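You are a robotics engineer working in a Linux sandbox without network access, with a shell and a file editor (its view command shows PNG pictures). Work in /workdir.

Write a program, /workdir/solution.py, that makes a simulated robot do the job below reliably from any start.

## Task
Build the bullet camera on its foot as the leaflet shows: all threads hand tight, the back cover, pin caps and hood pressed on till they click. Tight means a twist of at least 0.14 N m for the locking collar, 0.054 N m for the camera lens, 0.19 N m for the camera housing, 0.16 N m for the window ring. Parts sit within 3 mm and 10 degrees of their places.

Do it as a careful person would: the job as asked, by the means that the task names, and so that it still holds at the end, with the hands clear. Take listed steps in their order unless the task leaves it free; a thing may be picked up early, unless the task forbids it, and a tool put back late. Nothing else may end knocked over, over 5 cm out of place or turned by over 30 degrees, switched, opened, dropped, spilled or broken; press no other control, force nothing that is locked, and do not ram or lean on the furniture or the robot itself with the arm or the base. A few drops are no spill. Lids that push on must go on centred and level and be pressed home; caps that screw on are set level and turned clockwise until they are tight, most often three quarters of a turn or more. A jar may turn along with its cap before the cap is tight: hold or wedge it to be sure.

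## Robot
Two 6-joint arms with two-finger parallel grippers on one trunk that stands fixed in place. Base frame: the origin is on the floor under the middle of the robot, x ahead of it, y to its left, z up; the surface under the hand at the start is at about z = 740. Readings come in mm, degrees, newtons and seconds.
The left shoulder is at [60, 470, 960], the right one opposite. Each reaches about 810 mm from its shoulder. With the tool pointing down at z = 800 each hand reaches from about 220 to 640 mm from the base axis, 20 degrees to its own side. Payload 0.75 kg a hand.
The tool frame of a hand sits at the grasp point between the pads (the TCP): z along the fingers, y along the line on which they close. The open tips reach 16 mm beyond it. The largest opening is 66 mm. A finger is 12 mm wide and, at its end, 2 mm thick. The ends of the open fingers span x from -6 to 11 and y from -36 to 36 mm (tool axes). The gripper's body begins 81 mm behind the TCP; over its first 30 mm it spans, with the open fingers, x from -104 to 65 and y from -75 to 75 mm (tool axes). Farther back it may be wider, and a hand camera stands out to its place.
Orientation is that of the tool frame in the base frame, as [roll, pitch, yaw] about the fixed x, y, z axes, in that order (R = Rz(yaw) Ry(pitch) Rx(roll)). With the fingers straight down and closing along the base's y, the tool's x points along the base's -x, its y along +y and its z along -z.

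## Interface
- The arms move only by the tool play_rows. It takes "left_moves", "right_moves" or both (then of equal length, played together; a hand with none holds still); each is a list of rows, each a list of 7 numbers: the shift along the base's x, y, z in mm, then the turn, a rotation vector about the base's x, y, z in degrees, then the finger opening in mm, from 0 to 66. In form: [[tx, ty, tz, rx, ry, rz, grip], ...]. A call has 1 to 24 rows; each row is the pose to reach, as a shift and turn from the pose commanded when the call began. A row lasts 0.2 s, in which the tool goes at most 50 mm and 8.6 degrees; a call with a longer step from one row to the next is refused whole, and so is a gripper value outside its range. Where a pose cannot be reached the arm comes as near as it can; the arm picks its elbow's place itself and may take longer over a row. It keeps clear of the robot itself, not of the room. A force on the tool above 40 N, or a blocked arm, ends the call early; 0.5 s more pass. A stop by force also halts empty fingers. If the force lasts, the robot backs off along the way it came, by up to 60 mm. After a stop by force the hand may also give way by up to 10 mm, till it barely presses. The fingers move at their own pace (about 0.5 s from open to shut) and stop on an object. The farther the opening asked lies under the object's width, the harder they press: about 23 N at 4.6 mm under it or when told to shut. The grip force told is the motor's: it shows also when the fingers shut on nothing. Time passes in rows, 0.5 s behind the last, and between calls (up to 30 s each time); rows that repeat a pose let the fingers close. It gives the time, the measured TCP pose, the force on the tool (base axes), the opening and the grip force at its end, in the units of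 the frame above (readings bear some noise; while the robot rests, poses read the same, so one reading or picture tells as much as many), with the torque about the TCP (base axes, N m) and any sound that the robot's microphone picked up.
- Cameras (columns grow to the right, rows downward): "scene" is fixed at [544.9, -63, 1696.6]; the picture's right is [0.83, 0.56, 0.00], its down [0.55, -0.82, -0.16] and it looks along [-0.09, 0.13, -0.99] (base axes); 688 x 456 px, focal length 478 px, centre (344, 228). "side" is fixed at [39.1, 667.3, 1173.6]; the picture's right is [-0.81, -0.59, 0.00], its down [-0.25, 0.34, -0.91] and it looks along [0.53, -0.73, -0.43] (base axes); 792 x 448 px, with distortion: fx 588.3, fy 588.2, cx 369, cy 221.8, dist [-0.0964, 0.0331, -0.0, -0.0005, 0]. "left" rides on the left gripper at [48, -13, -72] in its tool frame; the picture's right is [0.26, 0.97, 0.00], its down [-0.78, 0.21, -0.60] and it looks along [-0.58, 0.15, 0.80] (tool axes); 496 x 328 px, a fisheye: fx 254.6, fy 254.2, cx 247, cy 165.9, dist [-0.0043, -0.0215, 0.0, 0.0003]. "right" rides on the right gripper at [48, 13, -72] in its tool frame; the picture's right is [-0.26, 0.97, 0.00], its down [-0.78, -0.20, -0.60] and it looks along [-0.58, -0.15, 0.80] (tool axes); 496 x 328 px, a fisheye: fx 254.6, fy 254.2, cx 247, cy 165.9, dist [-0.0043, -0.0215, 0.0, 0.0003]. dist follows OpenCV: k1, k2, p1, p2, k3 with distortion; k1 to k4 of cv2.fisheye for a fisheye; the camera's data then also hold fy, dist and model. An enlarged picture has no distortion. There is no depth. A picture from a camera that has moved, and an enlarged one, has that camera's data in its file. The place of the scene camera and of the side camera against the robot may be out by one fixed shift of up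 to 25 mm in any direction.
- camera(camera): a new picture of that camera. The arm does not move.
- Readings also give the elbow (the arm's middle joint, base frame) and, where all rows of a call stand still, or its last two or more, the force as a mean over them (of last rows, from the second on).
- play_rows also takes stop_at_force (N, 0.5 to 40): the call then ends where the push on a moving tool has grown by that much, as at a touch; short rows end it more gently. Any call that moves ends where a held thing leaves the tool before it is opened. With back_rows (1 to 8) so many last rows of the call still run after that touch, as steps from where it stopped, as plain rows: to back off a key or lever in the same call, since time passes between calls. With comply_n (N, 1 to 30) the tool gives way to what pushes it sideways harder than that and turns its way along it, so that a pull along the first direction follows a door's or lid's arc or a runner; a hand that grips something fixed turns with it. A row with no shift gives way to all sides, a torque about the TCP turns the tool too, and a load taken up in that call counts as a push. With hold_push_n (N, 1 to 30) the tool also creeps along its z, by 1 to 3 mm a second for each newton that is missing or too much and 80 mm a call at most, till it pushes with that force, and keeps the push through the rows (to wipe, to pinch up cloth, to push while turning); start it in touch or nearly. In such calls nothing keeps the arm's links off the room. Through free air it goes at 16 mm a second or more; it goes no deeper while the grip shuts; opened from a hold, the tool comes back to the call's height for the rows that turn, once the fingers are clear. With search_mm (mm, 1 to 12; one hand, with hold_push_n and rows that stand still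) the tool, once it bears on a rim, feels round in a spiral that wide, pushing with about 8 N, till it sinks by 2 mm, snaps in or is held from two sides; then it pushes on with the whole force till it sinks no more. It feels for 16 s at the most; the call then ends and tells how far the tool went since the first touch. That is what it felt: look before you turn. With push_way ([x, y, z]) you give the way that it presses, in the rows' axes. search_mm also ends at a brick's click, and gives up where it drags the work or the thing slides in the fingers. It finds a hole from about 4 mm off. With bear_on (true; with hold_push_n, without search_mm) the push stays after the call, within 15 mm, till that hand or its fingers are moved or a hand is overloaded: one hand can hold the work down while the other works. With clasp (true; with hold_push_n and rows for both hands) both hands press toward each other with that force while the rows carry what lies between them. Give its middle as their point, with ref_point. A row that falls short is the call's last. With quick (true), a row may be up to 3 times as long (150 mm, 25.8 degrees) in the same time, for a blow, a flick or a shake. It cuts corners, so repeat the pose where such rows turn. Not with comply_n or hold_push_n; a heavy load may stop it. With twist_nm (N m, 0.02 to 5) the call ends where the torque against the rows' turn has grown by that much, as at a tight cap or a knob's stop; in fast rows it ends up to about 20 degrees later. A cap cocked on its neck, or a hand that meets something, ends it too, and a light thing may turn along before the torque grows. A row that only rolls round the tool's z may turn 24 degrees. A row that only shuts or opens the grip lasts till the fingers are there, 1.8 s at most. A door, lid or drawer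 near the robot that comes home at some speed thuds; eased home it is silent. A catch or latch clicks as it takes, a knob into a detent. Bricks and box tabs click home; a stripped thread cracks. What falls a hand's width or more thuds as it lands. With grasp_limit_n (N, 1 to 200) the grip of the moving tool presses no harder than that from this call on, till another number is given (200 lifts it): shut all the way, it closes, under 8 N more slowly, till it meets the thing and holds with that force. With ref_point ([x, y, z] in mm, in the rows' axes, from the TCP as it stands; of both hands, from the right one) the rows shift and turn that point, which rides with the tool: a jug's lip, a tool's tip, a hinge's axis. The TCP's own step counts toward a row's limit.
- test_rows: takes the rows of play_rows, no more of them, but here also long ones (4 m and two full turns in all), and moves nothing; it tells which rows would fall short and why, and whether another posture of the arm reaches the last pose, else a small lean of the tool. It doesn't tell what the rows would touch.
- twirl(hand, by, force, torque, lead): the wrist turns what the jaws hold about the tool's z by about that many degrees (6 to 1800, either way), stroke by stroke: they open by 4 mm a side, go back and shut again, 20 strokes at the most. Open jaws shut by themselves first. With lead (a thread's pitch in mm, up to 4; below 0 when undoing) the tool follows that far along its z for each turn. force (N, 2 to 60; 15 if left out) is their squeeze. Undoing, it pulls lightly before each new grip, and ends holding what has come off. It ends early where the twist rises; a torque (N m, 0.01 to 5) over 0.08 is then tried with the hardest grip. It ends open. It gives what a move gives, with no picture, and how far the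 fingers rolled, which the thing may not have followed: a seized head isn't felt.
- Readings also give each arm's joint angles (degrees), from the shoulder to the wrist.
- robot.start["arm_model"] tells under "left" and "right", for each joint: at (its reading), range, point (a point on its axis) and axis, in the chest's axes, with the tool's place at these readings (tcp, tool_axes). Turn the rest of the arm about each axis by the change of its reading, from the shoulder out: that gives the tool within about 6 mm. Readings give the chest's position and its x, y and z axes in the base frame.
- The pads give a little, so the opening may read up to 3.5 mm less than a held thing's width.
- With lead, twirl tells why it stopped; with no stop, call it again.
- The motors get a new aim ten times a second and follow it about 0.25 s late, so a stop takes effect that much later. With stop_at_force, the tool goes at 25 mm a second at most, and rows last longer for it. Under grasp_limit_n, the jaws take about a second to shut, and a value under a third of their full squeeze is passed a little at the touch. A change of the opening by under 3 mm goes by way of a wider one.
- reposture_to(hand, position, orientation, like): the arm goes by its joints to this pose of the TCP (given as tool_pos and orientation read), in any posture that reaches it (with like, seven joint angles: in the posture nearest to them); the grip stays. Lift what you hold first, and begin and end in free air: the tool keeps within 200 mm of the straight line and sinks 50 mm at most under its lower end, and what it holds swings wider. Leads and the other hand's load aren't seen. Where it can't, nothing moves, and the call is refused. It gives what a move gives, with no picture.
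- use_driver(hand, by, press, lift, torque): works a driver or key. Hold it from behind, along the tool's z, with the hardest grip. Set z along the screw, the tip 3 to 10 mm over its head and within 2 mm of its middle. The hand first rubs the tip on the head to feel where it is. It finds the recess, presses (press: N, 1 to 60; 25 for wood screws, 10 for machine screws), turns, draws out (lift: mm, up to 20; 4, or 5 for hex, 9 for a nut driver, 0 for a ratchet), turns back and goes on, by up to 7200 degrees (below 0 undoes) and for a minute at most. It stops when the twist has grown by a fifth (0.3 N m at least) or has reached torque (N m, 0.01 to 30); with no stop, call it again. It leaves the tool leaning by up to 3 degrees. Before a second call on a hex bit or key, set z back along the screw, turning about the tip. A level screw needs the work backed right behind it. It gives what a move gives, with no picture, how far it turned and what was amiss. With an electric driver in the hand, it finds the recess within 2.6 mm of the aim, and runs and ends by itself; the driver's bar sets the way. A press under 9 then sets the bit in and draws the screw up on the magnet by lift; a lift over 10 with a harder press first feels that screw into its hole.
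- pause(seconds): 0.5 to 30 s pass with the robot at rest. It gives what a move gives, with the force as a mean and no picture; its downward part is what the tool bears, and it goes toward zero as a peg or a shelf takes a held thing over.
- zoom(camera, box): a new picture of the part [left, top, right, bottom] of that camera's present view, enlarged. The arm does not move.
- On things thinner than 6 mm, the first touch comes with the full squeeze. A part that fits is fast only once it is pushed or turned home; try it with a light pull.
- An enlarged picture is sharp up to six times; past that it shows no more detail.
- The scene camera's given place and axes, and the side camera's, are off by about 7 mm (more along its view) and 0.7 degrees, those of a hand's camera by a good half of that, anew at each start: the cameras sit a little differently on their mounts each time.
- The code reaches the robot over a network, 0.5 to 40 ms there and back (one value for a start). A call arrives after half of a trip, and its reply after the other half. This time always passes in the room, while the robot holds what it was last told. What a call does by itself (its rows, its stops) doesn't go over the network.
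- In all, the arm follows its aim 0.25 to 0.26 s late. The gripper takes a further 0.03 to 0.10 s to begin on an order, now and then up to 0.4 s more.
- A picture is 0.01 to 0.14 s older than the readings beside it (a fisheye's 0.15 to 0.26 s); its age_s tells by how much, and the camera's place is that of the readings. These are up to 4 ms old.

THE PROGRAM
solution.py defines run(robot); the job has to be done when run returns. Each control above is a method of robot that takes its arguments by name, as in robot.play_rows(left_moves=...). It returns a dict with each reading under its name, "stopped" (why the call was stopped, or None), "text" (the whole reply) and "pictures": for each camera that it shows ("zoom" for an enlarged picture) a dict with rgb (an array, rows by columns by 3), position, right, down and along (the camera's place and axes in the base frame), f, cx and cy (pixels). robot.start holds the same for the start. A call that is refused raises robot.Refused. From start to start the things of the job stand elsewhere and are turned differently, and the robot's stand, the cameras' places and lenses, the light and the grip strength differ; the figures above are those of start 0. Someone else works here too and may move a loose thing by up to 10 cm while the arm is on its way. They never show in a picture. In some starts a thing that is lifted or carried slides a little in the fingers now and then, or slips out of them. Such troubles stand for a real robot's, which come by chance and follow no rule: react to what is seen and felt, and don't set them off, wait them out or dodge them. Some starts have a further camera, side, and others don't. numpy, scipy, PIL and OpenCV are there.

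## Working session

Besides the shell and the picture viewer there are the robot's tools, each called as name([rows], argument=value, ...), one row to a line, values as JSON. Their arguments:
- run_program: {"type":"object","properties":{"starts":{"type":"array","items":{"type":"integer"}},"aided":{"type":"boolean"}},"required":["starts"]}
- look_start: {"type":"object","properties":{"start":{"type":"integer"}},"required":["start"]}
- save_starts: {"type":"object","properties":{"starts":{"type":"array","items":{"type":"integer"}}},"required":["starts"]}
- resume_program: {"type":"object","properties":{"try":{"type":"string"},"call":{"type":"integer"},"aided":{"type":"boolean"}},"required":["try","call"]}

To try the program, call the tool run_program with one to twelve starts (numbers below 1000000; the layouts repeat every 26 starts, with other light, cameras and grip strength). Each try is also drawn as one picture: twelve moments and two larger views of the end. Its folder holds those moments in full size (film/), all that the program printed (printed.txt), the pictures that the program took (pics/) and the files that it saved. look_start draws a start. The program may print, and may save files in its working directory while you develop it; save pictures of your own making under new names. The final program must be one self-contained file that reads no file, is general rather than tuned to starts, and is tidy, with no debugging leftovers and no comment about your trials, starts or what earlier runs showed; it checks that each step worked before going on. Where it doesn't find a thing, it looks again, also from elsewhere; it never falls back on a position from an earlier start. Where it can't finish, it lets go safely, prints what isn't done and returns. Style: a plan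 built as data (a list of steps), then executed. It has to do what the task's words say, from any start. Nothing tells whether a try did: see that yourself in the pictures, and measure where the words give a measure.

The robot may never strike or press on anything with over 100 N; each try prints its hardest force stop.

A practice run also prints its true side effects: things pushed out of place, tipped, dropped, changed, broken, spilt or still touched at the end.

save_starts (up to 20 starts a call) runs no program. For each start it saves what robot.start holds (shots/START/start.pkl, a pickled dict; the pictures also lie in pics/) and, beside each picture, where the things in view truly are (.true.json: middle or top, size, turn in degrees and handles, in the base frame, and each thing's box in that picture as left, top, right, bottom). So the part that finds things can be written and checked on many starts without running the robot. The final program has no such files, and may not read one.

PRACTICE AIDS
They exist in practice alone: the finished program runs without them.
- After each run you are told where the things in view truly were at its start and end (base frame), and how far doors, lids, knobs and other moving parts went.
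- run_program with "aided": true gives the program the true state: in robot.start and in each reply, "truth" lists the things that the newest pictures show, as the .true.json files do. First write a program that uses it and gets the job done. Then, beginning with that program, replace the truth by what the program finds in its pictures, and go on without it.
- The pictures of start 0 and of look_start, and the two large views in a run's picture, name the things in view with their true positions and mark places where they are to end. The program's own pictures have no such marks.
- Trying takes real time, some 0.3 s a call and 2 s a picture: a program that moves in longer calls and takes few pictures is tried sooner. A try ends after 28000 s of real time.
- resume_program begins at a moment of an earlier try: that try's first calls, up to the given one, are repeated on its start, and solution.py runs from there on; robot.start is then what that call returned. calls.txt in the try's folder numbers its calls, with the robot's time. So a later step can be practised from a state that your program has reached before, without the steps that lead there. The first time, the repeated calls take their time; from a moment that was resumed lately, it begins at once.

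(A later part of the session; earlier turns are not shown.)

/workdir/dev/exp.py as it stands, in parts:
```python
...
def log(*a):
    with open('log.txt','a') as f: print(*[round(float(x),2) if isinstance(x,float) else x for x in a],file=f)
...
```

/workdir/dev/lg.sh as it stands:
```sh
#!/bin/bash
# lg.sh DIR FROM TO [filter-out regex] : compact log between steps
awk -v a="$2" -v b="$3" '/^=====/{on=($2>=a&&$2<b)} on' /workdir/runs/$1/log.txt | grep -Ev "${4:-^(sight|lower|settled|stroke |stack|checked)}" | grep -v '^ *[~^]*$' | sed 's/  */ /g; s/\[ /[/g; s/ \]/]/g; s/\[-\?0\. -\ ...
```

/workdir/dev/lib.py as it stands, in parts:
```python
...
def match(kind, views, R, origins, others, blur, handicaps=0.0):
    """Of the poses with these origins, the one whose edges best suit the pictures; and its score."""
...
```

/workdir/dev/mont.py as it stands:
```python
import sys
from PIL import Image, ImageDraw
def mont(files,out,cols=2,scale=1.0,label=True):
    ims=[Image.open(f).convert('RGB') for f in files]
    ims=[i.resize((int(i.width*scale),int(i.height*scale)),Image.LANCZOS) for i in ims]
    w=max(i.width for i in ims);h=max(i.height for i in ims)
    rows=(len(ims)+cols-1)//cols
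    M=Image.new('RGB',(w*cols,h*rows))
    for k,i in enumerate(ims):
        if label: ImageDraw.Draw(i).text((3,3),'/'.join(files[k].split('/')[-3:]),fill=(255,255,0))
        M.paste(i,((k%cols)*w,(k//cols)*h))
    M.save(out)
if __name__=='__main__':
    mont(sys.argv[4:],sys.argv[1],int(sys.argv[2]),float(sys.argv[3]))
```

```bash
cd /workdir; cat src/c_parts.py; ls runs/037_start13 | head -5; ls runs/037_start13/film runs/037_start4/film; ls runs/037_start13/v08[5-9]* runs/037_start13/v09[0-3]*
```

```text
# ---------------------------------------------------------------- the kit
# A part's frame has z along its axis, from its lowest face up. The kit's frame lies on the mat
# under the foot, with x towards the leaflet.

CREASE, HIDDEN = "crease", "hidden"
PINS = ((0, -17), (0, 17))
MAT = (-210, 110), (-300, 300)
TABLE = -10.0


def tube(r, z0, z1, bore=0.0, mark=()):
    return [(bore, z0), (r, z0), (r, z1, *mark), (bore, z1, *mark)]


def foot_shape():
    s = Shape().box((-28, 28), (-28, 28), (0, 7), edges=False)
    s.lathe([(0, 7), (12, 7), (12, 29.7), (9.9, 30, HIDDEN), (9.9, 40.5, HIDDEN), (9.4, 42, CREASE), (0, 42)])
    corners = [(4.3, 6.3, 42), (-4.3, 6.3, 42), (-4.3, -6.3, 42), (4.3, -6.3, 42)]
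    for i, at in enumerate(itertools.product((-20, 20), repeat=2)):
        s.circle(2.25, 7.2, at).line(corners[i - 1], corners[i])
    return s


def cover_shape():
    s = Shape().box((-4, 4), (-6, 6), (0, 25))
    s.lathe([(0, 25), (27.8, 25), (27.8, 25.3, HIDDEN), (28, 25.4), (28, 30, CREASE), (24.7, 30, HIDDEN), (24.7, 39), (23, 41), (0, 41)])
    for at in PINS:
        s.lathe([(0, 41), (1.5, 41), (1.5, 73.5), (0.5, 76), (0, 76)], at)
    return s


def board_shape():
    s = Shape().lathe(tube(22.3, 0, 1.6))
    for at in PINS:
        s.circle(1.95, 1.6, at)
    return s


def power_shape():
    s = board_shape().box((-9, 9), (-7, 7), (1.6, 10.1))
    for x in (-5.7, 5.7):
        s.line((x, -7, 10.3), (x, 7, 10.3))
    return s


def infrared_shape():
    s = board_shape().lathe([(9, 1.6), (12, 1.6, CREASE), (12, 8.6, CREASE), (9, 8.6, CREASE)])
    for a in np.radians([middle + off for middle in (0, 180) for off in (-50, -25, 0, 25, 50)]):
        s.lathe([(*corner, HIDDEN) for corner in tube(2.5, 1.6, 7)], (17 * np.cos(a), 17 * np.sin(a)))
    return s


def hood_shape():
    s = Shape().lathe([(28.7, 0), (31.25, 0), (31.25, 28.5), (25.65, 28.5, CREASE), (25.65, 26.3), (28.7, 26.3, HIDDEN)])
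    arc = np.radians(np.linspace(-84, 84, 9))
    rim = np.c_[np.cos(arc), np.sin(arc), 0 * arc]
    top = 32.8, 40.3, 44.3, 46.6, 47.2, 46.6, 44.3, 40.3, 32.8
    for i in range(8):
        s.block([r * rim[j] + UP * z for r in (28.9, 31.2) for j in (i, i + 1) for z in (28.5, top[j] - 0.1)])
        for r, side in ((31.4, 1), (28.7, -1)):
            s.line(*(r * rim[j] + UP * top[j] for j in (i, i + 1)), (side * unit(rim[i] + rim[i + 1]), UP))
    return s


def kit_shape():
    s = Shape(2.5).box(*MAT, (TABLE, 0), edges=False)
    corners = [(MAT[0][i], MAT[1][j], 0) for i, j in ((0, 0), (1, 0), (1, 1), (0, 1))]
    for i in range(4):
        s.line(corners[i - 1], corners[i])
    for (x, y), (a, b), height in NESTS:
        s.box((x - a, x + a), (y - b, y + b), (0, height))
    for y in (223, 247):
        s.box((14, 76), (y - 3, y + 3), (0, 8))
    return s


def stands_shape():
    s = Shape()
    for kind in BOARDS:
        s.lathe(tube(20, 0, 8), STANDS[kind][:2])
    return s


HOLES = Shape(0.5).circle(1.95, 1.6, PINS[0]).circle(1.95, 1.6, PINS[1])
BOARDS = ("power", "sensor", "infrared")
STANDS = {"seal": (45, 231, 8), "power": (-45, 235, 8), "sensor": (-135, 235, 8), "infrared": (-135, 155, 8)}
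NESTS = (((0, 0), (36.5, 36.5), 7.2), ((20, 125), (10.2, 12.2), 14.0), ((-75, -85), (12.2, 12.2), 5.2))

SHAPES = {
    "kit": kit_shape(),
    "stands": stands_shape(),
    "foot": foot_shape(),
    "collar": Shape().lathe([(10.3, 0), (14.9, 0), (14.9, 12, CREASE), (10.3, 12, CREASE)]),
    "cover": cover_shape(),
    "seal": Shape().lathe(tube(28, 0, 4, 25.2)),
    "power": power_shape(),
    "sensor": board_shape().lathe([(6.3, 1.6), (9, 1.6, CREASE), (9, 9.6, CREASE), (7.1, 10, CREASE)]),
    "infrared": infrared_shape(),
    "spacer": Shape(0.8).lathe([(1.95, 0), (4.65, 0), (4.65, 10.7, CREASE), (2.6, 11, HIDDEN), (1.95, 10.3, CREASE)]),
    "cap": Shape(0.8).lathe([(0, 0), (4.45, 0), (4.45, 11.1, CREASE), (3.6, 12), (0, 12)]).ring(4.45, 8.5)
    .circle(1.95, 0, faces=((0, -1), (0, -1))),
    "lens": Shape(1).lathe([(0, 0), (5.9, 0), (5.9, 6, HIDDEN), (8, 6), (8, 25), (7, 26), (0, 26)]).ring(8.1, 13.2, 14.4),
    "housing": Shape(2).lathe([(25, 0), (28, 0), (28, 53.4, CREASE), (27.4, 54), (26, 54, HIDDEN), (25, 53, CREASE)]),
    "window": Shape().lathe([(0, 0), (24.5, 0), (24.5, 7, HIDDEN), (28, 7), (28, 15.5, CREASE), (27.5, 16),
                             (21.2, 16, CREASE), (21.2, 14, CREASE), (0, 14)]),
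    "hood": hood_shape(),
}
calls.pkl
calls.txt
film
film.png
log.txt
runs/037_start13/film:
00_0s.png
01_32s.png
02_70s.png
03_150s.png
04_228s.png
05_321s.png
06_498s.png
07_686s.png
08_894s.png
09_1050s.png
10_1229s.png
11_1417s.png

runs/037_start4/film:
00_0s.png
01_39s.png
02_64s.png
03_138s.png
04_203s.png
05_289s.png
06_359s.png
07_496s.png
08_683s.png
09_902s.png
10_1002s.png
11_1115s.png
runs/037_start13/v085_stack.jpg
runs/037_start13/v086_stack.jpg
runs/037_start13/v087_stack.jpg
runs/037_start13/v088_stack.jpg
runs/037_start13/v089_stack.jpg
runs/037_start13/v090_stack.jpg
runs/037_start13/v091_stack.jpg
runs/037_start13/v092_stack.jpg
runs/037_start13/v093_held.jpg
```

```bash
cd /workdir; python dev/mont.py /tmp/a.png 3 0.7 runs/037_start13/v085* runs/037_start13/v086* runs/037_start13/v089* runs/037_start13/v090* runs/037_start13/v091* runs/037_start13/v092*
```

```text
(no output)
```

View /tmp/a.png

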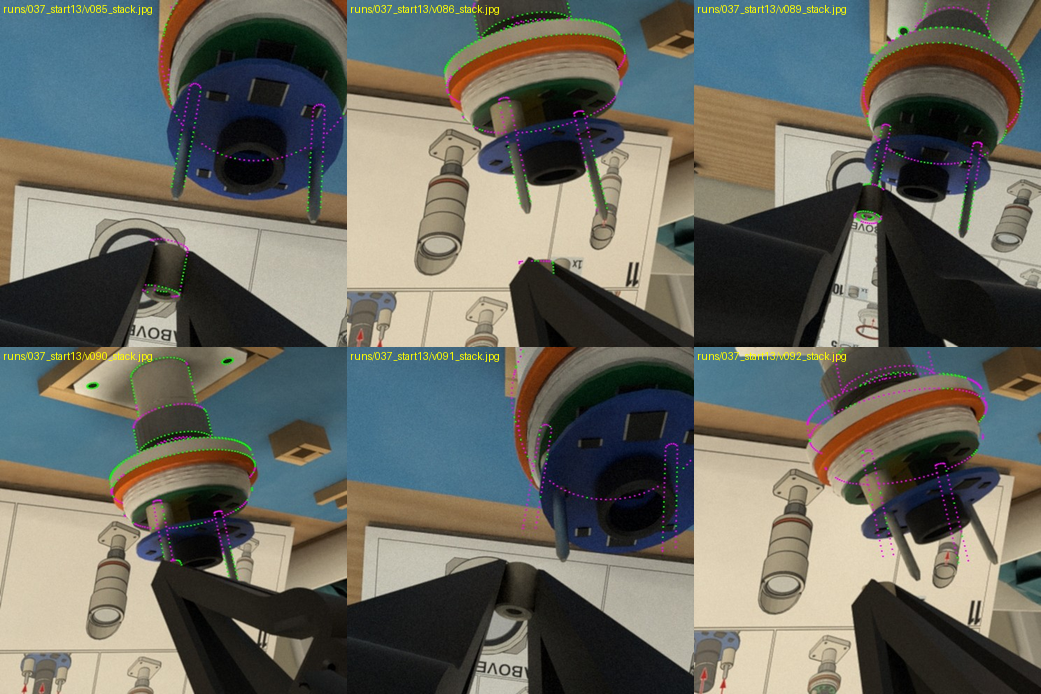

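```bash
cd /workdir; grep -n "=====\|TROUBLE" runs/037_start3/log.txt | cut -c1-120 | tail -12; dev/lg.sh 037_start3 13 14 '^(sight|checked|found|inspected)' | head -64
```

```text
426:===== 9 lens t 778.7 call 680 cpu 87 real 1255 rss 252
524:===== 10 infrared t 1009.0 call 843 cpu 93 real 1638 rss 252
555:===== 11 cap t 1057.4 call 892 cpu 98 real 1771 rss 252
599:===== 12 cap t 1147.3 call 980 cpu 109 real 1904 rss 252
663:===== 13 housing t 1293.5 call 1100 cpu 127 real 2141 rss 252
715:TROUBLE the camera's body is not where it was
723:TROUBLE the housing left the fingers
760:TROUBLE the camera's body is not where it was
797:TROUBLE the camera's body is not where it was
826:TROUBLE the camera's body is not where it was
855:TROUBLE the camera's body is not where it was
857:===== 99 end t 2053.9 call 1539 cpu 325 real 3157 rss 258
===== 13 housing t 1293.5 call 1100 cpu 127 real 2141 rss 252
plan housing [68. -129. 27.] tilt 0 cost 2.2 right lean 35 grasp 35 w 56.0 66.0 LAST t 1293.5
seen v167 housing 0.93/0 [-0.2 0.2 0.6 -0.1 -0.1 0.] at [67.9 -128.4 0.6] tilt 0.1 TRUE 68 -128 0.0 y71 t0
settled 4 [-0.1 -0.45 -0.59]
lower 0 [1.68 1.05 14.12] [3.6 2.6 3.3]
lower 0 [-0.31 -0.2 12.13] [3.5 3.5 -2.4]
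lower 0 [0.02 0.74 9.68] [3.6 4.1 3.2]
lower 0 [0.01 0.07 6.56] [3.5 2.9 3.6]
lower 0 [-0.55 -0.19 3.39] [-13.2 -9.8 2.9]
lower 0 [-0.53 -0.59 0.62] [3.1 2.1 3.5]
settled 2 [-0.17 0.06 0.09]
closed 54.8 [0.01 -0.22 -0.12]
stack v168 0.93/254 [0.8 -0.1 -0.1 -0. 0. -0.] at [0.7 0.2 29.9] tilt 0.0 [-1.1 1.1 1.]
held v168 housing 0.86/302 [0.6 -0.2 -0.3 -0.5 -0.4 0.] at [1.1 2.7 117.6] tilt 0.2 TRUE 1 3 118.0 y111 t0
settled 1 [-0.34 -0.19 3.04]
settled 1 [0.24 0.19 0.31]
lower 0 [0.48 -0.23 43.12] [9.7 9.2 0.8]
lower 0 [0.41 -0.33 38.73] [9. 8.9 1.6]
lower 0 [-0.9 -0.18 34.24] [9.6 7.5 1.1]
lower 0 [-0.45 0.3 33.05] [-8.6 -9.1 1.1]
lower 0 [-0.61 0.23 31.14] [-9.1 -10.8 0.2]
lower 0 [-0.16 0.82 30.25] [-8.3 -8.2 1.]
lower 0 [-0.28 0.67 28.02] [-12.2 -13.5 -0.4]
lower 0 [-1.05 -0.19 23.11] [10.4 10.1 0.1]
lower 0 [-0.54 0.63 23.56] [-2.9 -2.4 1.2]
lower 1 [0.19 -1.45 23.58] [-15.5 -13.7 -2.1]
lower 2 [-0.06 2.98 22.53] [-14.2 -15.9 -0.6]
lower 0 [-0.85 -0.23 21.] [3.3 3.3 -2.9]
lower 0 [1.45 1.56 22.31] [10. 8. 0.8]
lower 1 [-0.04 -0.71 21.01] [2. 3.3 -1.8]
lower 2 [-1.31 -0.98 14.73] [13.2 11.2 -1.]
lower 0 [-1.03 -0.71 9.08] [8.5 8.2 0.7]
lower 0 [-0.49 0.43 5.57] [-14.5 -14.4 0.]
lower 0 [-0.14 0.45 3.8] [6.9 6.7 1.]
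lower 0 [-0.56 0.08 1.2] [10.1 10.1 2.7]
lower 0 [-0.56 0.18 1.3] [-1.7 -2.3 2.5]
lower 1 [-0.42 0.25 1.28] [2.1 2.5 1.]
lower 2 [-0.38 0.28 1.27] [-9.8 -10. 2.]
lower 3 [-0.42 0.25 1.29] [-1.6 -2.1 -1.2]
lower 4 [0.3 1.08 1.19] [8.5 9.7 6.1]
lower 5 [-0.26 0.24 1.05] [-2.4 -3. 0.9]
lower 6 [-0.53 -0.24 1.18] [-14.9 -13. 0.8]
lower 7 [-0.91 -0.47 1.29] [-11.3 -11.9 -1.3]
lower 8 [-0.6 -0.36 1.24] [-16.5 -13.5 1.3]
stack v170 0.83/417 [0.8 1.3 0.9 -0.1 0.2 0.5] at [1.5 1.4 30.9] tilt 0.2 [-2.1 -0.9 0.5]
held v170 housing 0.70/303 [-0.2 -0.1 0.3 0.1 0.1 0.] at [0.1 -0.6 65.2] tilt 0.4 TRUE 0 0 65.0 y112 t0
inserted 1.24 [-1.5 -2.11 3.86 -0.2 0.09 0.76]
stack v172 0.17/204 [4. -6.6 0.5 0.1 0.1 0.2] at [5.4 -5.2 30.5] tilt 0.2 [-0.9 -2.8 3.2]
TROUBLE the camera's body is not where it was
held v174 housing 0.27/218 [2.5 -4.2 5.8 -3.4 -1.9 -0.1] at [-159.5 -121.7 49.1] tilt 5.6 TRUE -162 -120 65.0 y3 t0
lower 0 [0.24 0.07 8.45] [-8.6 -16.3 29.8]
lower 0 [0.4 0.48 7.53] [0.9 6.8 29.9]
lower 0 [0.33 0.9 6.13] [0.7 3.7 29.5]
lower 0 [1.13 2.31 2.41] [2. 5.5 28.]
STOPPED stopped in row 2 (right hand): the held thing left the tool; the commanded pose is now the measured one
TROUBLE the housing left the fingers
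stack v181 0.04/431 [3.4 -2.7 0.1 0.1 -0. -0.3] at [4.8 -1.4 30.1] tilt 0.1 [-1.8 -0.7 -3.3]
TROUBLE the camera's body is not where it was
stack v189 0.07/470 [4.5 4.7 -0.3 0.1 -0.1 0.2] at [5.9 6.1 29.7] tilt 0.1 [-1.2 -1.9 -4.]
TROUBLE the camera's body is not where it was
stack v193 0.03/444 [3.5 -0.6 0.1 0.1 -0.1 -0.3] at [4.9 0.8 30.1] tilt 0.1 [-1. -0.4 -2.2]
TROUBLE the camera's body is not where it was
stack v197 0.03/438 [3.6 -1.7 -0. 0. -0.1 -0.1] at [5. -0.4 30.] tilt 0.1 [-0.2 -0.9 -2.1]
TROUBLE the camera's body is not where it was
```

```bash
cd /workdir; for d in runs/036_start* runs/037_start*; do awk -v d=${d#runs/} '/^=====/{if(n>1)print d,k,s; k=$3;n=0;s=""} /^inserted/{n++; gsub(/ +/," "); s=s" | "substr($0,10)}' $d/log.txt; done | sed 's/\([0-9]\.[0-9]\)[0-9]/\1/g' | cut -c1-330
```

```text
036_start12 sensor  | 19.2 [ 2.1 0.6 22.5 0.0 0.2 -0.3] | 0.5 [ 0.6 -0.0 3.7 0.1 0.3 -0.1]
036_start2 spacer  | -0.6 [-2.4 0.8 18.3 -2.5 -2.5 -0.7] | 0.3 [-1.8 0.6 17.1 0.6 0.7 -0.7]
036_start21 spacer  | 0.6 [ 0.4 0.3 8.6 6.5 -5.3 0.9 ] | -2.6 [ 1.1 0.7 5.0 0.9 -0.7 1.2]
036_start21 cap  | 4.5 [-0.7 -0.4 7.0 0.5 0.6 0.5] | 0.7 [-0.5 0.1 3.1 0.6 1.7 0.3]
036_start9 seal  | 0.2 [ 0.2 -0.8 5.4 4.3 5.5 -0.5] | 0.4 [-0.5 -0.3 5.1 3.2 4.3 -0.8]
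036_start9 cap  | 4.0 [ 0.1 -0.5 6.4 0.8 -0.0 0.3] | 0.4 [-0.1 -0.9 2.2 0.6 1.3 0.3]
037_start1 seal  | -0.8 [-0.0 0. 3.7 4.7 5.3 -0.2] | 0.6 [ 0.4 -0.2 5.3 5.6 9.2 0.2] | 1.3 [ 1.0 -0.4 5.8 6. 9.5 0.0]
037_start10 infrared  | 6.2 [-0.0 -0.9 8.6 1.7 0.5 1.5] | 0.6 [0.0 0.1 3.6 7.1 2.3 0.4] | -0.7 [-0.1 0.6 2.0 -0.0 0.7 0.4 ]
037_start11 spacer  | 9.7 [-0.3 -0.3 27.6 -1.3 2.5 0.7] | -1.4 [-0.9 -0.6 15.7 -0.9 1.5 -0.1]
037_start11 spacer  | -0.2 [-1.3 -1.0 7.8 -8.1 3.4 0.4] | -0.9 [-0.7 -0.3 6.9 0.7 -0.5 -0.4]
037_start13 cover  | 12.7 [-1.0 -1.3 14.6 0.0 2.3 1.0] | -0.5 [ 0.1 -0.1 1.2 0.1 -0.3 -0.4]
037_start18 seal  | 2.5 [-0.7 0.6 7.5 0.7 0.6 0.4] | 2.3 [-0.6 0.7 7.3 0.8 1.2 -0.0] | 2.1 [-0.8 0.6 7.4 0.4 0.4 0.9 ] | 2.4 [-0.1 0.5 7.4 0.6 0.7 0.2] | 2.6 [-0.4 -0.1 7.5 1.0 1.1 0.5] | 2.7 [-0.1 -0.2 7.2 -0.6 -0.0 0.6] | 0.6 [-0.4 0.5 5.3 -0.8 -3.3 -0.0]
037_start23 cover  | 3.9 [-0.0 -0.0 5.6 2.1 2.8 0.6] | 0.1 [ 0.1 -0.1 1.7 1.2 1.4 0.0]
037_start23 infrared  | 14.9 [-1.4 -0.7 17.0 0.7 -0.2 -1.7] | 0.4 [ 0.5 -0.2 1.9 -0.1 0.2 0.3 ]
037_start3 seal  | 7.5 [ 0.5 -0.9 11.9 0.5 0.8 0.1] | 1.4 [ 0.1 -0.4 6.4 1.8 2.1 0.1]
037_start6 seal  | 4.3 [-0.9 0.9 8.5 0.0 1.6 -0.6] | 5.0 [-0.7 0.3 8.6 1.0 2.6 -0.1] | 4.7 [-0.5 0.3 9.5 3.4 3.8 -0.3] | 5.3 [-0.3 0.8 8.5 0.2 2.1 -0.0] | 4.7 [ 0.9 -0.3 9.3 1.1 2.0 0.6] | 4.6 [ 0.7 0.1 8.7 -0.0 1.6 0.3] | 1.3 [-0.5 -0.4 5.2 -1.2 -1.8 0.0]
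```

```bash
cd /workdir; python - <<'E'
import glob,re,collections,numpy as np
S=collections.defaultdict(list); H=collections.defaultdict(list); P=collections.defaultdict(list)
for f in sorted(glob.glob('runs/03[67]_start*/log.txt')):
    k=None; bad=False
    for l in open(f):
        if l.startswith('====='): k=l.split()[1]+l.split()[2]
        if 'not where it was' in l and 'body' in l: bad=True
        if bad: continue
        m=re.match(r'(stack|held|placed) v\d+ +(\w+ )?([\d.]+)/(\d+)',l)
        if m: {'stack':S,'held':H,'placed':P}[m[1]][k].append(float(m[3]))
for k in S:
    f=lambda v: '%d: min %.2f p10 %.2f med %.2f'%(len(v),min(v),np.percentile(v,10),np.median(v)) if v else ''
    print(k.ljust(11),'stack',f(S[k]),'| held',f(H[k]),'| placed',f(P[k]))
E
```

```text
0collar     stack 180: min 0.30 p10 0.87 med 0.90 | held 59: min 0.44 p10 0.67 med 0.79 | placed 133: min 0.71 p10 0.75 med 0.81
1cover      stack 63: min 0.75 p10 0.78 med 0.83 | held 44: min 0.78 p10 0.80 med 0.84 | placed 19: min 0.83 p10 0.84 med 0.88
2seal       stack 106: min 0.67 p10 0.76 med 0.81 | held 90: min 0.33 p10 0.61 med 0.92 | placed 20: min 0.48 p10 0.64 med 0.82
3power      stack 70: min 0.68 p10 0.75 med 0.82 | held 51: min 0.40 p10 0.70 med 0.83 | placed 19: min 0.81 p10 0.83 med 0.88
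4spacer     stack 74: min 0.68 p10 0.73 med 0.81 | held 52: min 0.47 p10 0.64 med 0.74 | placed 23: min 0.21 p10 0.23 med 0.78
5spacer     stack 63: min 0.67 p10 0.74 med 0.80 | held 45: min 0.59 p10 0.64 med 0.73 | placed 18: min 0.65 p10 0.72 med 0.84
6sensor     stack 68: min 0.68 p10 0.74 med 0.81 | held 52: min 0.24 p10 0.41 med 0.76 | placed 18: min 0.75 p10 0.78 med 0.81
7spacer     stack 69: min 0.22 p10 0.73 med 0.81 | held 51: min 0.44 p10 0.61 med 0.70 | placed 17: min 0.64 p10 0.68 med 0.77
8spacer     stack 63: min 0.69 p10 0.71 med 0.79 | held 46: min 0.55 p10 0.57 med 0.77 | placed 18: min 0.11 p10 0.15 med 0.78
9lens       stack 127: min 0.76 p10 0.83 med 0.87 | held 33: min 0.72 p10 0.74 med 0.82 | placed 95: min 0.79 p10 0.81 med 0.86
10infrared  stack 61: min 0.65 p10 0.71 med 0.81 | held 47: min 0.27 p10 0.53 med 0.68 | placed 15: min 0.70 p10 0.74 med 0.77
11cap       stack 91: min 0.67 p10 0.73 med 0.81 | held 44: min 0.48 p10 0.54 med 0.67 | placed 48: min 0.63 p10 0.70 med 0.80
12cap       stack 86: min 0.65 p10 0.75 med 0.80 | held 50: min 0.47 p10 0.53 med 0.72 | placed 45: min 0.62 p10 0.74 med 0.84
13housing   stack 129: min 0.17 p10 0.75 med 0.82 | held 33: min 0.65 p10 0.70 med 0.84 | placed 98: min 0.22 p10 0.53 med 0.78
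14window    stack 122: min 0.25 p10 0.76 med 0.82 | held 30: min 0.29 p10 0.49 med 0.62 | placed 92: min 0.47 p10 0.61 med 0.67
15hood      stack 40: min 0.63 p10 0.70 med 0.82 | held 33: min 0.59 p10 0.63 med 0.75 | placed 13: min 0.75 p10 0.77 med 0.82
```

```bash
cd /workdir; dev/lg.sh 037_start6 2 3 '^(sight|checked|found|inspected|settled)' | head -42;  dev/lg.sh 037_start6 2 3 '^(sight|checked|found|inspected|settled|lower|stack)' | tail -12; echo; dev/lg.sh 037_start1 2 3 '^(sight|checked|inspected|settled|lower)' | head -50
```

```text
===== 2 seal t 566.0 call 405 cpu 97 real 943 rss 252
plan seal [45. 231. 10.] tilt 0 cost 7.7 left lean 40 grasp 40 w 56.0 66.0 LAST t 566.0
seen v37 seal 0.97/0 [0.9 0.2 -0.4 0.3 -0.1 -0.] at [45.9 231.2 7.6] tilt 0.3 TRUE 45 231 8.0 y0 t0
lower 0 [-0.29 0.16 3.7] [1.9 -2.5 3.3]
lower 0 [-1.12 0.29 0.24] [1.7 -1.9 3.3]
closed 54.4 [1.01 0.18 -0.61]
stack v38 0.77/694 [0.1 0.3 0.2 -0. -0.3 0.2] at [-0.1 0.5 30.2] tilt 0.3 [-1.1 -1.4 1.6]
held v38 seal 0.67/283 [-1.2 1.1 2.3 -1.9 1.8 0.2] at [-2.6 -0.4 79.2] tilt 2.6 TRUE -2 -1 79.0 y-51 t3
stack v40 0.76/676 [-0.2 0.3 0.2 -0. -0.3 -0.] at [-0.1 0.8 30.2] tilt 0.3 [-1. -1.7 1.3]
held v40 seal 0.91/282 [-0.1 -0.1 -0.1 -0.3 0.3 0.] at [2.4 1.9 79.] tilt 0.9 TRUE 3 1 79.0 y-50 t1
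lower 0 [0.3 -0.49 5.53] [-15.7 16.1 2.5]
lower 0 [-0.62 0.46 4.31] [2.2 -1.9 -1.9]
lower 0 [1.03 -1.59 5.34] [-4.2 6.4 4.5]
lower 1 [-0.61 -0.77 4.22] [0.6 -1.4 -2.4]
lower 2 [-0.9 -0.3 4.23] [15.8 -18.7 -3.2]
lower 3 [-1.17 0.31 4.23] [18. -18.2 -2.4]
lower 4 [0.36 -0.19 4.03] [-13.5 15. 5.5]
lower 5 [0.02 0.03 4.03] [-9.6 9.6 1.4]
lower 6 [1.07 -3.51 3.97] [8.8 -9.9 7.8]
lower 7 [0.67 -0.98 3.65] [-3.4 3.3 1.7]
lower 8 [-0.82 0.36 4.32] [10.3 -8.5 -2.4]
stack v42 0.88/784 [-0.3 -0. 0.3 -0. -0.9 0.9] at [-0.2 0.8 30.3] tilt 0.9 [-0.8 -1.6 1.4]
held v42 seal 0.93/206 [-0.5 0.3 0.1 0.4 0.7 0.1] at [-1.5 1.7 64.9] tilt 0.8 TRUE -1 1 65.0 y-50 t1
inserted 4.32 [-0.92 0.9 8.53 0.03 1.67 -0.63]
stack v44 0.77/680 [-0.5 -0. -0.1 -0. -0.3 -0.] at [-0.3 0.7 29.9] tilt 0.3 [-0.9 -1.5 1.6]
held v44 seal 0.91/276 [0.4 -0.3 -0.1 -0.1 -0.3 -0.] at [-1. 1.5 74.1] tilt 0.4 TRUE 0 1 74.0 y-50 t0
lower 0 [1.27 -0.67 8.57] [-15.6 17.5 2.1]
lower 0 [-0.38 0.3 8.16] [-9.6 9.4 -1.6]
lower 0 [2.68 -1.13 6.78] [-11.2 13.9 2.4]
lower 0 [2.03 -2.09 13.58] [-12.7 12.5 -0.4]
lower 0 [-0.53 0.84 5.06] [18.2 -18.9 -3.6]
lower 0 [-0.35 0.59 4.87] [17. -17. -1.2]
lower 1 [-1.36 0.98 4.94] [-3.3 5.6 -1.]
lower 2 [0.84 -1.16 5.17] [-16.4 15.1 6.]
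lower 3 [0.24 0.2 4.96] [-5.8 9. -0.4]
lower 4 [1.67 -2.54 5.08] [-17.2 17.8 5.3]
lower 5 [-0.13 -0.78 5.05] [-4.4 4.8 -1.5]
lower 6 [-0. -1.15 4.97] [14.2 -17.5 -3.2]
lower 7 [0.15 -0.81 5.07] [14.7 -13.4 -2.4]
lower 8 [-0.18 -0.62 5.06] [0.1 -0.6 -1.2]
stack v46 0.85/786 [0.2 -0.6 0.3 -0. -0.3 -0.1] at [0.1 0.1 30.3] tilt 0.3 [-0.6 -1.5 1.]
held v46 seal 0.61/213 [-0.4 0.4 -0.3 0.2 1.6 0.1] at [-0.8 0.4 64.9] tilt 2.5 TRUE 0 -1 65.0 y-50 t4
held v62 seal 0.74/208 [-0.2 0.4 -0.4 0.4 1.5 0.] at [0.6 0.3 64.7] tilt 1.3 TRUE 1 -1 65.0 y-49 t2
inserted 4.69 [0.79 0.18 8.79 -0.01 1.63 0.37]
TROUBLE the seal does not go in
held v64 seal 0.89/47 [-0.5 0.1 -1.8 11.7 5.7 1.1] at [46.8 230.9 24.4] tilt 12.7 TRUE 48 229 26.0 y-78 t1
plan seal [46. 230. 10.] tilt 0 cost 8.4 left lean 40 grasp 40 w 56.0 66.0 LAST t 842.4
seen v65 seal 0.97/0 [2.5 -1.4 -0.2 0.2 -0.2 0.] at [48.7 228.9 7.8] tilt 0.3 TRUE 48 229 8.0 y-78 t0
closed 54.8 [0.82 0.25 0.59]
held v66 seal 0.91/286 [-1.5 1.2 2.5 -2.1 1.5 0.2] at [-2.6 -0.7 79.7] tilt 2.7 TRUE -2 -1 80.0 y-129 t3
held v68 seal 0.93/286 [-0. -0. -0. -0.1 -0. 0.] at [0.7 1.4 78.] tilt 0.3 TRUE 1 1 78.0 y-129 t0
held v70 seal 0.94/189 [-0.1 0.1 0.1 -0.6 -0.6 -0.1] at [0.9 -1.6 62.] tilt 1.6 TRUE 1 -2 62.0 y-129 t2
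inserted 1.31 [-0.54 -0.46 5.27 -1.25 -1.89 0.09]
placed v72 seal 0.84/154 [-0.7 -0.3 0.9 0.2 -0.2 -0.] at [-0.6 -0.6 56.9] tilt 0.3 TRUE 0 -1 56.0 y-122 t0

===== 2 seal t 657.3 call 448 cpu 109 real 1006 rss 259
plan seal [45. 231. 10.] tilt 0 cost 2.3 left lean 15 grasp 15 w 56.0 66.0 LAST t 657.3
seen v44 seal 0.99/0 [0.6 0.5 0.3 0.2 0.1 0.] at [45.6 231.5 8.3] tilt 0.3 TRUE 45 231 8.0 y0 t0
closed 55.0 [-1.28 0.18 0.02]
stack v45 0.80/686 [-0.4 -0. 0.6 -0.1 -0.2 -0.1] at [0.4 -0.4 30.6] tilt 0.2 [-0.8 -2. 0.8]
held v45 seal 0.90/339 [-1.6 1. 0.7 0.8 -0.8 0.] at [-2.1 -0.2 74.4] tilt 1.5 TRUE -2 0 74.0 y-31 t2
stack v47 0.84/687 [0.1 0.2 0.1 -0. -0.2 0.2] at [0.6 -0.3 30.1] tilt 0.2 [-0.9 -2.1 1.2]
held v47 seal 0.85/189 [-0.4 0.1 0.2 3.3 5.5 0.] at [0.5 -0.3 59.9] tilt 7.0 TRUE 1 -1 60.0 y-31 t7
inserted -0.84 [-0.04 0. 3.78 4.77 5.31 -0.25]
stack v49 0.80/663 [-0.2 -0.2 0.4 -0.1 -0.2 0.1] at [0.5 -0.5 30.4] tilt 0.2 [-0.7 -1.7 0.6]
held v49 seal 0.94/336 [0. 0. 0. -0.2 -0.5 0.] at [2.8 2.4 74.4] tilt 0.5 TRUE 3 2 74.0 y-31 t1
stack v51 0.86/747 [0.2 0.1 0.2 -0. -0.1 -0.1] at [0.8 -0.5 30.2] tilt 0.1 [-0.9 -2. 0.8]
held v51 seal 0.89/199 [-0.3 0.2 0.2 6. 10.1 -0.2] at [1.2 -0.8 61.5] tilt 10.7 TRUE 2 -1 61.0 y-31 t11
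inserted 0.67 [0.44 -0.28 5.3 5.66 9.22 0.23]
stack v53 0.77/684 [-0.2 0.1 0.1 -0.1 -0.3 0.1] at [0.7 -0.4 30.1] tilt 0.3 [-0.9 -1.6 1.2]
held v53 seal 0.96/327 [-0.1 0. -0. -0.1 -0.3 0.] at [0.6 -0.7 72.9] tilt 0.4 TRUE 1 -1 73.0 y-31 t0
stack v55 0.82/782 [0.3 -0.2 -0.1 0.1 0. -0.1] at [1.1 -0.6 29.9] tilt 0.1 [-0.8 -1.4 1.4]
held v55 seal 0.79/194 [-0.1 0.1 0.2 6. 9.9 -0.2] at [2.1 -1.1 61.8] tilt 11.3 TRUE 2 -1 62.0 y-31 t12
inserted 1.34 [1.01 -0.42 5.87 6. 9.51 0.08]
TROUBLE the seal has turned too far in the fingers
held v57 seal 0.93/209 [0.5 0.7 -0.6 -0.2 0.4 -0.] at [44.7 232.2 15.9] tilt 0.9 TRUE 44 231 16.0 y39 t1
stack v58 0.86/845 [-1.6 0.8 0.7 -0.1 -0.2 0.] at [-0.5 0.2 30.7] tilt 0.2 [-0.7 -2.1 0.8]
placed v58 seal 0.48/250 [-0.1 0.1 -3.6 -0. -0.3 -0.] at [-0.6 0.3 56.9] tilt 0.3 TRUE 45 233 8.0 y40 t0
stack v60 0.86/850 [-0.2 0.1 0.7 -0. -0.2 -0.] at [-0.7 0.3 30.7] tilt 0.2 [-0.8 -2.4 1.2]
placed v60 seal 0.48/249 [-0.2 -0. 0.7 -0.1 -0.2 0.] at [-0.7 0.3 56.8] tilt 0.3 TRUE 45 233 8.0 y40 t0
```

```bash
cd /workdir; python - <<'E'
import glob,re
for kind in ('seal','housing','hood','window'):
  out=[]
  for f in sorted(glob.glob('runs/03[5-7]_start*/log.txt')):
    k=None; n=0; cy=None
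    for l in open(f):
        if l.startswith('====='): k=l.split()[2]
        m=re.search(r'placed v\d+ cover.*y(-?\d+)',l)
        if m: cy=int(m[1])
        if k!=kind: continue
        if l.startswith('stack'): last,n=n,0
        if l.startswith('lower') and l.split()[1]!='0': n+=1
        m=re.search(r'held v\d+ '+kind+r'.*TRUE (\S+) (\S+) (\S+) y(-?\d+) t(\d+)',l)
        if m: h=m.groups()
        if l.startswith('inserted'): out.append((int(h[3]),f.split('/')[1][2:],cy,last,h[2],h[4]))
  print(kind)
  for o in sorted(out): print('  ',*o,end=' |')
  print()
E
```

```text
seal
   -129 7_start6 179 18 62.0 2 |   -62 7_start11 -2 13 62.0 3 |   -61 6_start8 -1 6 61.0 2 |   -60 7_start18 0 0 63.0 5 |   -60 7_start18 0 8 63.0 0 |   -60 7_start18 0 8 64.0 1 |   -60 7_start18 0 11 63.0 1 |   -60 7_start18 0 12 63.0 0 |   -59 7_start17 -2 9 62.0 1 |   -59 7_start18 0 8 63.0 1 |   -59 7_start18 0 11 64.0 0 |   -51 6_start0 -1 8 62.0 2 |   -51 6_start16 179 0 62.0 2 |   -51 6_start2 -1 8 63.0 1 |   -51 6_start5 -1 8 61.0 6 |   -51 6_start9 -1 12 61.0 8 |   -51 7_start3 -2 8 62.0 3 |   -51 7_start3 -2 8 68.0 1 |   -50 6_start21 -1 8 62.0 2 |   -50 6_start9 -1 8 61.0 6 |   -50 7_start10 -3 1 61.0 0 |   -50 7_start6 179 8 65.0 1 |   -50 7_start6 179 8 65.0 4 |   -50 7_start7 180 8 62.0 0 |   -49 7_start15 0 3 62.0 1 |   -49 7_start6 179 8 65.0 2 |   -49 7_start6 179 8 65.0 3 |   -49 7_start6 179 8 66.0 5 |   -48 7_start6 179 8 66.0 3 |   -31 7_start1 179 0 60.0 7 |   -31 7_start1 179 7 61.0 11 |   -31 7_start1 179 17 62.0 12 |   -30 7_start23 180 8 62.0 1 |   -21 6_start12 -2 0 60.0 2 |   -20 7_start13 180 12 61.0 4 |
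housing
   -179 7_start15 0 14 65.0 0 |   -174 6_start16 179 23 65.0 1 |   -168 6_start8 -1 12 65.0 0 |   -145 6_start12 -2 8 65.0 1 |   -9 6_start5 -1 1 65.0 0 |   -9 7_start1 179 4 65.0 179 |   32 6_start0 -1 10 65.0 0 |   75 6_start21 -1 25 66.0 1 |   82 6_start2 -1 14 65.0 0 |   93 6_start9 -1 7 65.0 0 |   97 7_start11 -2 15 65.0 1 |   101 7_start23 180 11 66.0 2 |   105 7_start10 -3 11 65.0 1 |   112 7_start3 -2 12 65.0 0 |   179 7_start17 -2 10 65.0 1 |
hood
   -3 6_start21 -1 0 100.5 2 |   -2 6_start8 -1 0 101.5 0 |   -2 6_start9 -1 6 100.5 0 |   -2 7_start1 179 3 95.5 1 |   -1 6_start0 -1 6 100.5 1 |   -1 6_start12 -2 0 101.5 1 |   -1 6_start16 179 3 101.5 1 |   -1 6_start2 -1 16 100.5 0 |   -1 7_start11 -2 8 103.5 1 |   0 7_start23 180 0 101.5 1 |   1 7_start10 -3 2 101.5 0 |   1 7_start15 0 1 100.5 1 |   2 7_start17 -2 7 100.5 1 |
window
   -147 6_start2 -1 8 113.0 1 |   -135 7_start23 180 8 113.0 0 |   -111 6_start5 -1 8 114.0 1 |   -93 7_start10 -3 8 113.0 1 |   -88 6_start12 -2 8 113.0 1 |   -43 7_start15 0 8 113.0 1 |   -12 7_start17 -2 8 113.0 1 |   4 7_start11 -2 8 113.0 0 |   19 6_start9 -1 8 113.0 1 |   26 6_start8 -1 8 113.0 0 |   121 6_start0 -1 8 113.0 0 |   141 6_start21 -1 8 113.0 0 |   158 6_start16 179 8 113.0 1 |   179 7_start1 179 0 107.0 1 |
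```

```bash
cd /workdir; dev/lg.sh 037_start1 -1 1 '^(sight|settled|lower|swing|stack|thread|placed)' | head -70
```

```text
===== -1 survey t 0.0 call 0 cpu 1 real 0 rss 98
checked seal 0.57
checked power 0.82
checked sensor 0.62
checked infrared 0.68
found cover q0.87 [-55. -95. 38.] t0 y2 TRUE -54 -95 0.0 y-178 t0
found hood q0.88 [80. -188. 24.] t0 y54 TRUE 79 -187 -0.5 y49 t0
found window q0.76 [-160. -274. 8.] t0 y0 TRUE -160 -274 0.0 y105 t0
found housing q0.67 [104. -25. 27.] t0 y0 TRUE 104 -25 0.0 y-8 t0
found collar q0.64 [49. 304. 6.] t42 y3 TRUE 50 304 -2.0 y13 t41
found lens q0.87 [-202. -100. 13.] t0 y-0 TRUE -201 -100 0.0 y53 t0
found spacer q0.85 [-7. 183. 6.] t0 y0 TRUE -7 183 -0.5 y-122 t0
found spacer q0.76 [-186. -32. 6.] t0 y0 TRUE -185 -32 -0.5 y-164 t0
found cap q0.62 [121. -266. -4.] t28 y1 TRUE 120 -264 -12.0 y-5 t88
found cap q0.55 [-116. 26. 6.] t0 y0 TRUE -116 26 0.0 y-6 t0
found spacer q0.67 [-225. -67. -4.] t0 y0 TRUE -225 -66 -10.5 y-4 t0
found spacer q0.67 [-192. -63. 6.] t0 y1 TRUE -191 -63 -0.5 y4 t0
inspected v1 housing 0.91/0 at [104.5 -25.5 0.1] tilt 0.0 TRUE 104 -25 0.0 y-8 t0
inspected v3 collar 0.73/0 at [50.7 300.9 0.9] tilt 41.1 TRUE 50 304 -2.0 y13 t41
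inspected v5 cap 0.45/0 at [118.9 -264.7 -6.2] tilt 86.7 TRUE 120 -264 -12.0 y-5 t88
inspected v7 cap 0.73/0 at [-116.1 25.9 0.] tilt 0.0 TRUE -116 26 0.0 y-6 t0
inspected v9 spacer 0.65/0 at [-224.6 -66.6 -10.1] tilt 0.0 TRUE -225 -66 -10.5 y-4 t0
inspected v11 spacer 0.92/0 at [-191.6 -63. 0.] tilt 0.0 TRUE -191 -63 -0.5 y4 t0
missing []
===== 0 collar t 200.1 call 127 cpu 52 real 385 rss 257
plan housing [105. -25. 27.] tilt 0 cost 8.0 left lean 35 grasp 35 w 56.0 66.0 to [-138. -157. 0.] t0 t 200.1
seen v13 housing 0.82/0 [-0.3 0.8 -0.1 0.2 0. -0.] at [104.2 -24.7 0.] tilt 0.2 TRUE 104 -25 0.0 y-8 t0
closed 55.1 [1.34 -0.32 0.12]
STOPPED stopped in row 9 (left hand): the held thing left the tool; the commanded pose is now the measured one
TROUBLE the housing left the fingers
checked seal 0.54
checked power 0.84
checked sensor 0.64
checked infrared 0.69
checked cover 0.86
checked hood 0.05
checked window 0.77
checked housing 0.08
checked collar 0.64
checked lens 0.87
checked spacer 0.85
checked spacer 0.75
checked cap 0.6
checked cap 0.79
checked spacer 0.52
checked spacer 0.63
found hood q0.87 [44. -111. 24.] t0 y51 TRUE 43 -110 -0.5 y47 t0
found housing q0.59 [130. -38. 30.] t48 y-1 TRUE 130 -37 2.0 y-2 t49
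inspected v14 housing 0.76/0 at [112.6 -28.3 12.1] tilt 49.0 TRUE 130 -37 2.0 y-2 t49
plan housing [131. -37. 30.] tilt 49 cost 24.8 left lean 51 grasp 100 w 56.0 66.0 to [-111. -157. 28.] t90 t 337.5
seen v16 housing 0.79/0 [-0.3 0.6 -0.3 -0. -0.1 -0.] at [112.3 -27.7 11.8] tilt 48.9 TRUE 130 -37 2.0 y-2 t49
closed 55.0 [1.02 -0.46 0.39]
held v17 housing 0.91/168 [0.5 -0. 0.4 -0. 0.2 -0.3] at [-109.3 -157.8 43.1] tilt 89.0 TRUE -137 -156 16.0 y180 t89
inspected v18 housing 0.88/0 at [-159.4 -163.4 28.8] tilt 90.3 TRUE -132 -163 1.0 y180 t90
plan collar [51. 305. 5.] tilt 41 cost 3.2 left lean 10 grasp 50 w 29.8 43.0 LAST t 402.1
seen v20 collar 0.84/0 [-0.8 -0.3 -0.6 0.2 0.1 -0.1] at [49.8 300.6 0.4] tilt 40.9 TRUE 50 304 -2.0 y13 t41
closed 28.3 [0.31 0.34 0.33]
held v21 collar 0.79/175 [0.8 0.5 -2.5 -0.1 0.3 -0.1] at [-0.4 -2.7 46.5] tilt 0.3 TRUE -1 -3 47.0 y-56 t1
held v23 collar 0.70/161 [0. -0.1 0.1 0.1 -0.3 -0.] at [0.4 0.7 36.] tilt 0.6 TRUE 0 1 36.0 y-56 t1
inserted 0.6 [0.6 0.77 5.89 -0.27 -0.22 -0.48]
strokes left 10 20.0 -90.0
```

```bash
cd /workdir; dev/lg.sh 037_start1 13 16 '^(sight|settled|lower|swing|stack|checked)' | head -70; tail -40 runs/037_start1/printed.txt
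```

```text
===== 13 housing t 1882.3 call 1466 cpu 230 real 2792 rss 259
plan housing [-132. -164. 29.] tilt 90 cost 11.7 right lean 0 grasp 90 w 56.0 66.0 to [-143. -125. 28.] t90 t 1882.3
seen v173 housing 1.00/0 [-0.2 -0.6 0.5 -0. -0.3 -0.2] at [-159.4 -163.9 29.3] tilt 89.9 TRUE -132 -164 1.0 y180 t90
closed 54.8 [-0.2 -0.54 0.51]
STOPPED stopped in row 3 (right hand): the held thing left the tool; the commanded pose is now the measured one
TROUBLE the housing left the fingers
found housing q0.87 [-127. -138. 29.] t90 y-1 TRUE -126 -138 1.0 y-1 t90
inspected v174 housing 0.92/0 at [-153.3 -137.4 28.4] tilt 90.2 TRUE -126 -138 1.0 y-1 t90
placed v176 housing 0.22/437 [0. -0.3 0.6 0.9 0.1 -0.] at [-0.2 -0.2 64.9] tilt 0.9 TRUE -126 -138 1.0 y-1 t90
TROUBLE no housing is in sight
found housing q0.89 [-127. -138. 29.] t90 y-1 TRUE -126 -138 1.0 y-1 t90
inspected v178 housing 0.89/0 at [-153.3 -137.3 28.5] tilt 90.3 TRUE -126 -138 1.0 y-1 t90
plan housing [-126. -138. 28.] tilt 90 cost 11.9 right lean 10 grasp 90 w 56.0 66.0 to [-143. -125. 28.] t90 t 2125.2
seen v180 housing 1.00/0 [-0.2 -0.5 0.2 -0. -0.5 -0.1] at [-153.5 -137.8 28.7] tilt 89.8 TRUE -126 -138 1.0 y-1 t90
closed 55.3 [-0.54 0.11 -0.39]
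held v181 housing 0.92/168 [0.1 0.3 0.3 -0. -0.5 0.4] at [-144.9 -126.8 38.5] tilt 90.6 TRUE -170 -127 10.0 y179 t90
inspected v182 housing 0.89/0 at [-197.8 -126. 28.7] tilt 90.2 TRUE -170 -126 1.0 y180 t90
plan housing [-171. -126. 29.] tilt 90 cost 11.8 right lean 5 grasp 95 w 56.0 66.0 to [-143. -125. 28.] t90 t 2179.1
seen v184 housing 0.96/0 [0.1 0. 0.8 -0. 0.1 -0.1] at [-197.7 -126. 29.5] tilt 90.3 TRUE -170 -126 1.0 y180 t90
closed 55.1 [0.48 0.07 -0.75]
held v185 housing 0.92/169 [-0.4 0.4 -0.5 0. 0. 0.5] at [-145.4 -125.1 41.8] tilt 89.7 TRUE -171 -126 14.0 y0 t90
inspected v186 housing 0.90/0 at [-197.2 -122. 28.6] tilt 90.2 TRUE -169 -122 1.0 y0 t90
plan housing [-170. -122. 29.] tilt 90 cost 10.6 left lean 45 grasp 55 w 56.0 66.0 LAST t 2237.2
seen v188 housing 0.87/0 [-0. 0.9 1.2 0. 0.5 -0.4] at [-197.3 -121.1 29.9] tilt 90.6 TRUE -169 -122 1.0 y0 t90
closed 55.3 [0.06 1.64 -0.78]
held v189 housing 0.68/224 [0.4 -0.1 -0.2 0.4 -0.5 0.] at [0.9 0. 113.9] tilt 0.8 TRUE 1 0 114.0 y-9 t179
held v191 housing 0.80/220 [0.1 1.2 0.7 -0. 0.1 0.] at [1.7 0.5 65.7] tilt 0.6 TRUE 1 -1 65.0 y-9 t179
inserted 0.64 [0.86 0.52 4.43 0.13 -0.45 0.09]
placed v193 housing 0.62/404 [0.6 0.5 -7.3 0.3 -0.1 -0.] at [1.1 -0.1 57.] tilt 0.4 TRUE 1 0 56.0 y-9 t180
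strokes left 15 20.0 -90.0
placed v195 housing 0.85/398 [-0.8 -0.6 -0.3 -0.7 0.2 0.] at [-0.2 -0.8 56.5] tilt 0.3 TRUE 1 0 56.0 y-9 t180
thread -4.56 0 0
placed v197 housing 0.83/436 [-0.7 -0.9 0.7 -0.3 0.2 0.] at [-1.2 -1.3 56.6] tilt 0.4 TRUE 1 -1 56.0 y24 t180
thread -4.36 1.17 0
placed v199 housing 0.86/398 [-0. -0.6 0.6 -0.3 0.2 0.] at [-0.4 -1.1 56.6] tilt 0.4 TRUE 1 -1 56.0 y60 t180
thread -4.51 2.34 0
===== 14 window t 2429.2 call 1851 cpu 283 real 3348 rss 259
plan window [-160. -274. 8.] tilt 0 cost 4.0 left lean 35 grasp 35 w 56.0 66.0 LAST t 2429.2
seen v201 window 0.73/0 [0.4 0.1 0.6 -0.1 -0. -0.] at [-160. -274.4 0.5] tilt 0.1 TRUE -159 -274 0.0 y105 t0
closed 54.2 [1.35 -1.53 0.21]
held v202 window 0.29/578 [0.1 -0.1 -0.2 0.2 0.2 0.] at [2.4 1.2 121.4] tilt 1.0 TRUE 4 1 122.0 y154 t0
TROUBLE the window does not sit in the fingers as it should
held v204 window 0.70/329 [1.2 -0.5 1.2 0.2 0.1 0.] at [-136.8 -155.8 15.4] tilt 0.4 TRUE -136 -155 15.0 y145 t1
plan window [-137. -158. 8.] tilt 0 cost 0.6 left lean 15 grasp 15 w 56.0 66.0 LAST t 2563.0
seen v205 window 0.72/0 [0.3 0.3 0.3 0. -0.1 0.] at [-136.7 -158.1 0.3] tilt 0.1 TRUE -136 -158 0.0 y145 t0
closed 54.6 [-1. -0.36 -0.35]
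held v206 window 0.45/556 [-2.8 0.7 2.9 -0.7 0.1 0.] at [-0.8 2.2 123.9] tilt 0.7 TRUE 2 2 120.0 y178 t0
held v208 window 0.65/501 [0.7 -0. -1.4 -0.2 -0.4 -0.1] at [-0. 0.8 108.7] tilt 0.8 TRUE 2 0 107.0 y179 t1
inserted -1.05 [-0.38 0.63 0.89 -0.35 0.04 0.35]
placed v210 window 0.72/562 [-0.6 0.3 -6. -0.3 -0.3 0.] at [-0.2 -0.1 106.3] tilt 0.4 TRUE 1 0 104.0 y179 t0
strokes left 15 20.0 -90.0
placed v212 window 0.69/573 [-0.4 -0.3 -1.6 -0.1 0. 0.] at [-1. -1.3 105.9] tilt 0.2 TRUE 1 0 104.0 y179 t0
thread -1.12 0 0
placed v214 window 0.64/563 [-0.1 -0.6 -1.5 -0.3 -0.2 0.] at [-0.5 -1.5 106.1] tilt 0.4 TRUE 2 -1 104.0 y-148 t0
thread -1.08 1.17 0
placed v216 window 0.64/568 [-0.8 -0.4 -1.3 -0.1 -0.1 0.] at [-1.4 -1.9 106.3] tilt 0.2 TRUE 1 -1 104.0 y-115 t0
thread -0.97 2.34 0
===== 15 hood t 2704.0 call 2053 cpu 302 real 3689 rss 259
plan hood [44. -111. 24.] tilt 0 cost 12.2 right lean 40 grasp -40 w 62.0 66.0 to [-170. -69. 0.] t0 t 2704.0
seen v218 hood 0.82/0 [-1.1 -0.8 -0.5 0.4 -0.1 -2.3] at [42.5 -111.6 -0.3] tilt 0.4 TRUE 43 -111 -0.5 y47 t0
closed 60.8 [-0.08 -0.72 0.44]
held v219 hood 0.82/452 [0. -0.5 0.5 -2.4 -0.4 -0.3] at [-171.4 -68.2 18.5] tilt 2.3 TRUE -170 -67 19.5 y89 t3
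plan hood [-170. -70. 24.] tilt 0 cost 2.4 left lean 15 grasp 15 w 62.0 66.0 LAST t 2749.8
seen v220 hood 0.82/0 [-1.2 -0.9 -0.6 -0. 0. -0.7] at [-171.5 -70.5 -0.6] tilt 0.0 TRUE -170 -70 -0.5 y88 t0
closed 61.0 [-0.05 -0.27 0.26]
held v221 hood 0.73/517 [-1.6 0.5 2.2 -0.9 0.8 -0.4] at [-2.2 0.9 133.6] tilt 1.0 TRUE -1 1 131.5 y-1 t1
held v223 hood 0.69/425 [0.3 -0.1 -0.5 -0.2 -0.4 -0.8] at [0.4 -0.1 97.] tilt 1.1 TRUE 2 0 95.5 y-2 t1
inserted -1.02 [0.26 -0.24 1.22 -0.77 0.2 -1.08]
HEARD snap
press 3 [-0.96 0.18 0.28] [-3.8 2.6 4.8] ['snap']
collar: the housing left the fingers
seal: the seal has turned too far in the fingers
power: the power left the fingers
housing: the housing left the fingers
housing: no housing is in sight
window: the window does not sit in the fingers as it should
```

```bash
cd /workdir; ls runs/037_start1 | grep -E 'v(001|002|014|015|016|018|019|173|174|175|180|182|183|188|193)'; python dev/mont.py /tmp/a.png 4 0.62 runs/037_start1/v001* runs/037_start1/v002* runs/037_start1/v014* runs/037_start1/v015* runs/037_start1/v018* runs/037_start1/v019* runs/037_start1/v174* runs/037_start1/v175* runs/037_start1/v182* runs/037_start1/v183* runs/037_start1/v188* runs/037_start1/v193*
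```

```text
v001_inspected.jpg
v002_inspected.jpg
v014_inspected.jpg
v015_inspected.jpg
v016_seen.jpg
v018_inspected.jpg
v019_inspected.jpg
v173_seen.jpg
v174_inspected.jpg
v175_inspected.jpg
v180_seen.jpg
v182_inspected.jpg
v183_inspected.jpg
v188_seen.jpg
v193_stack.jpg
```

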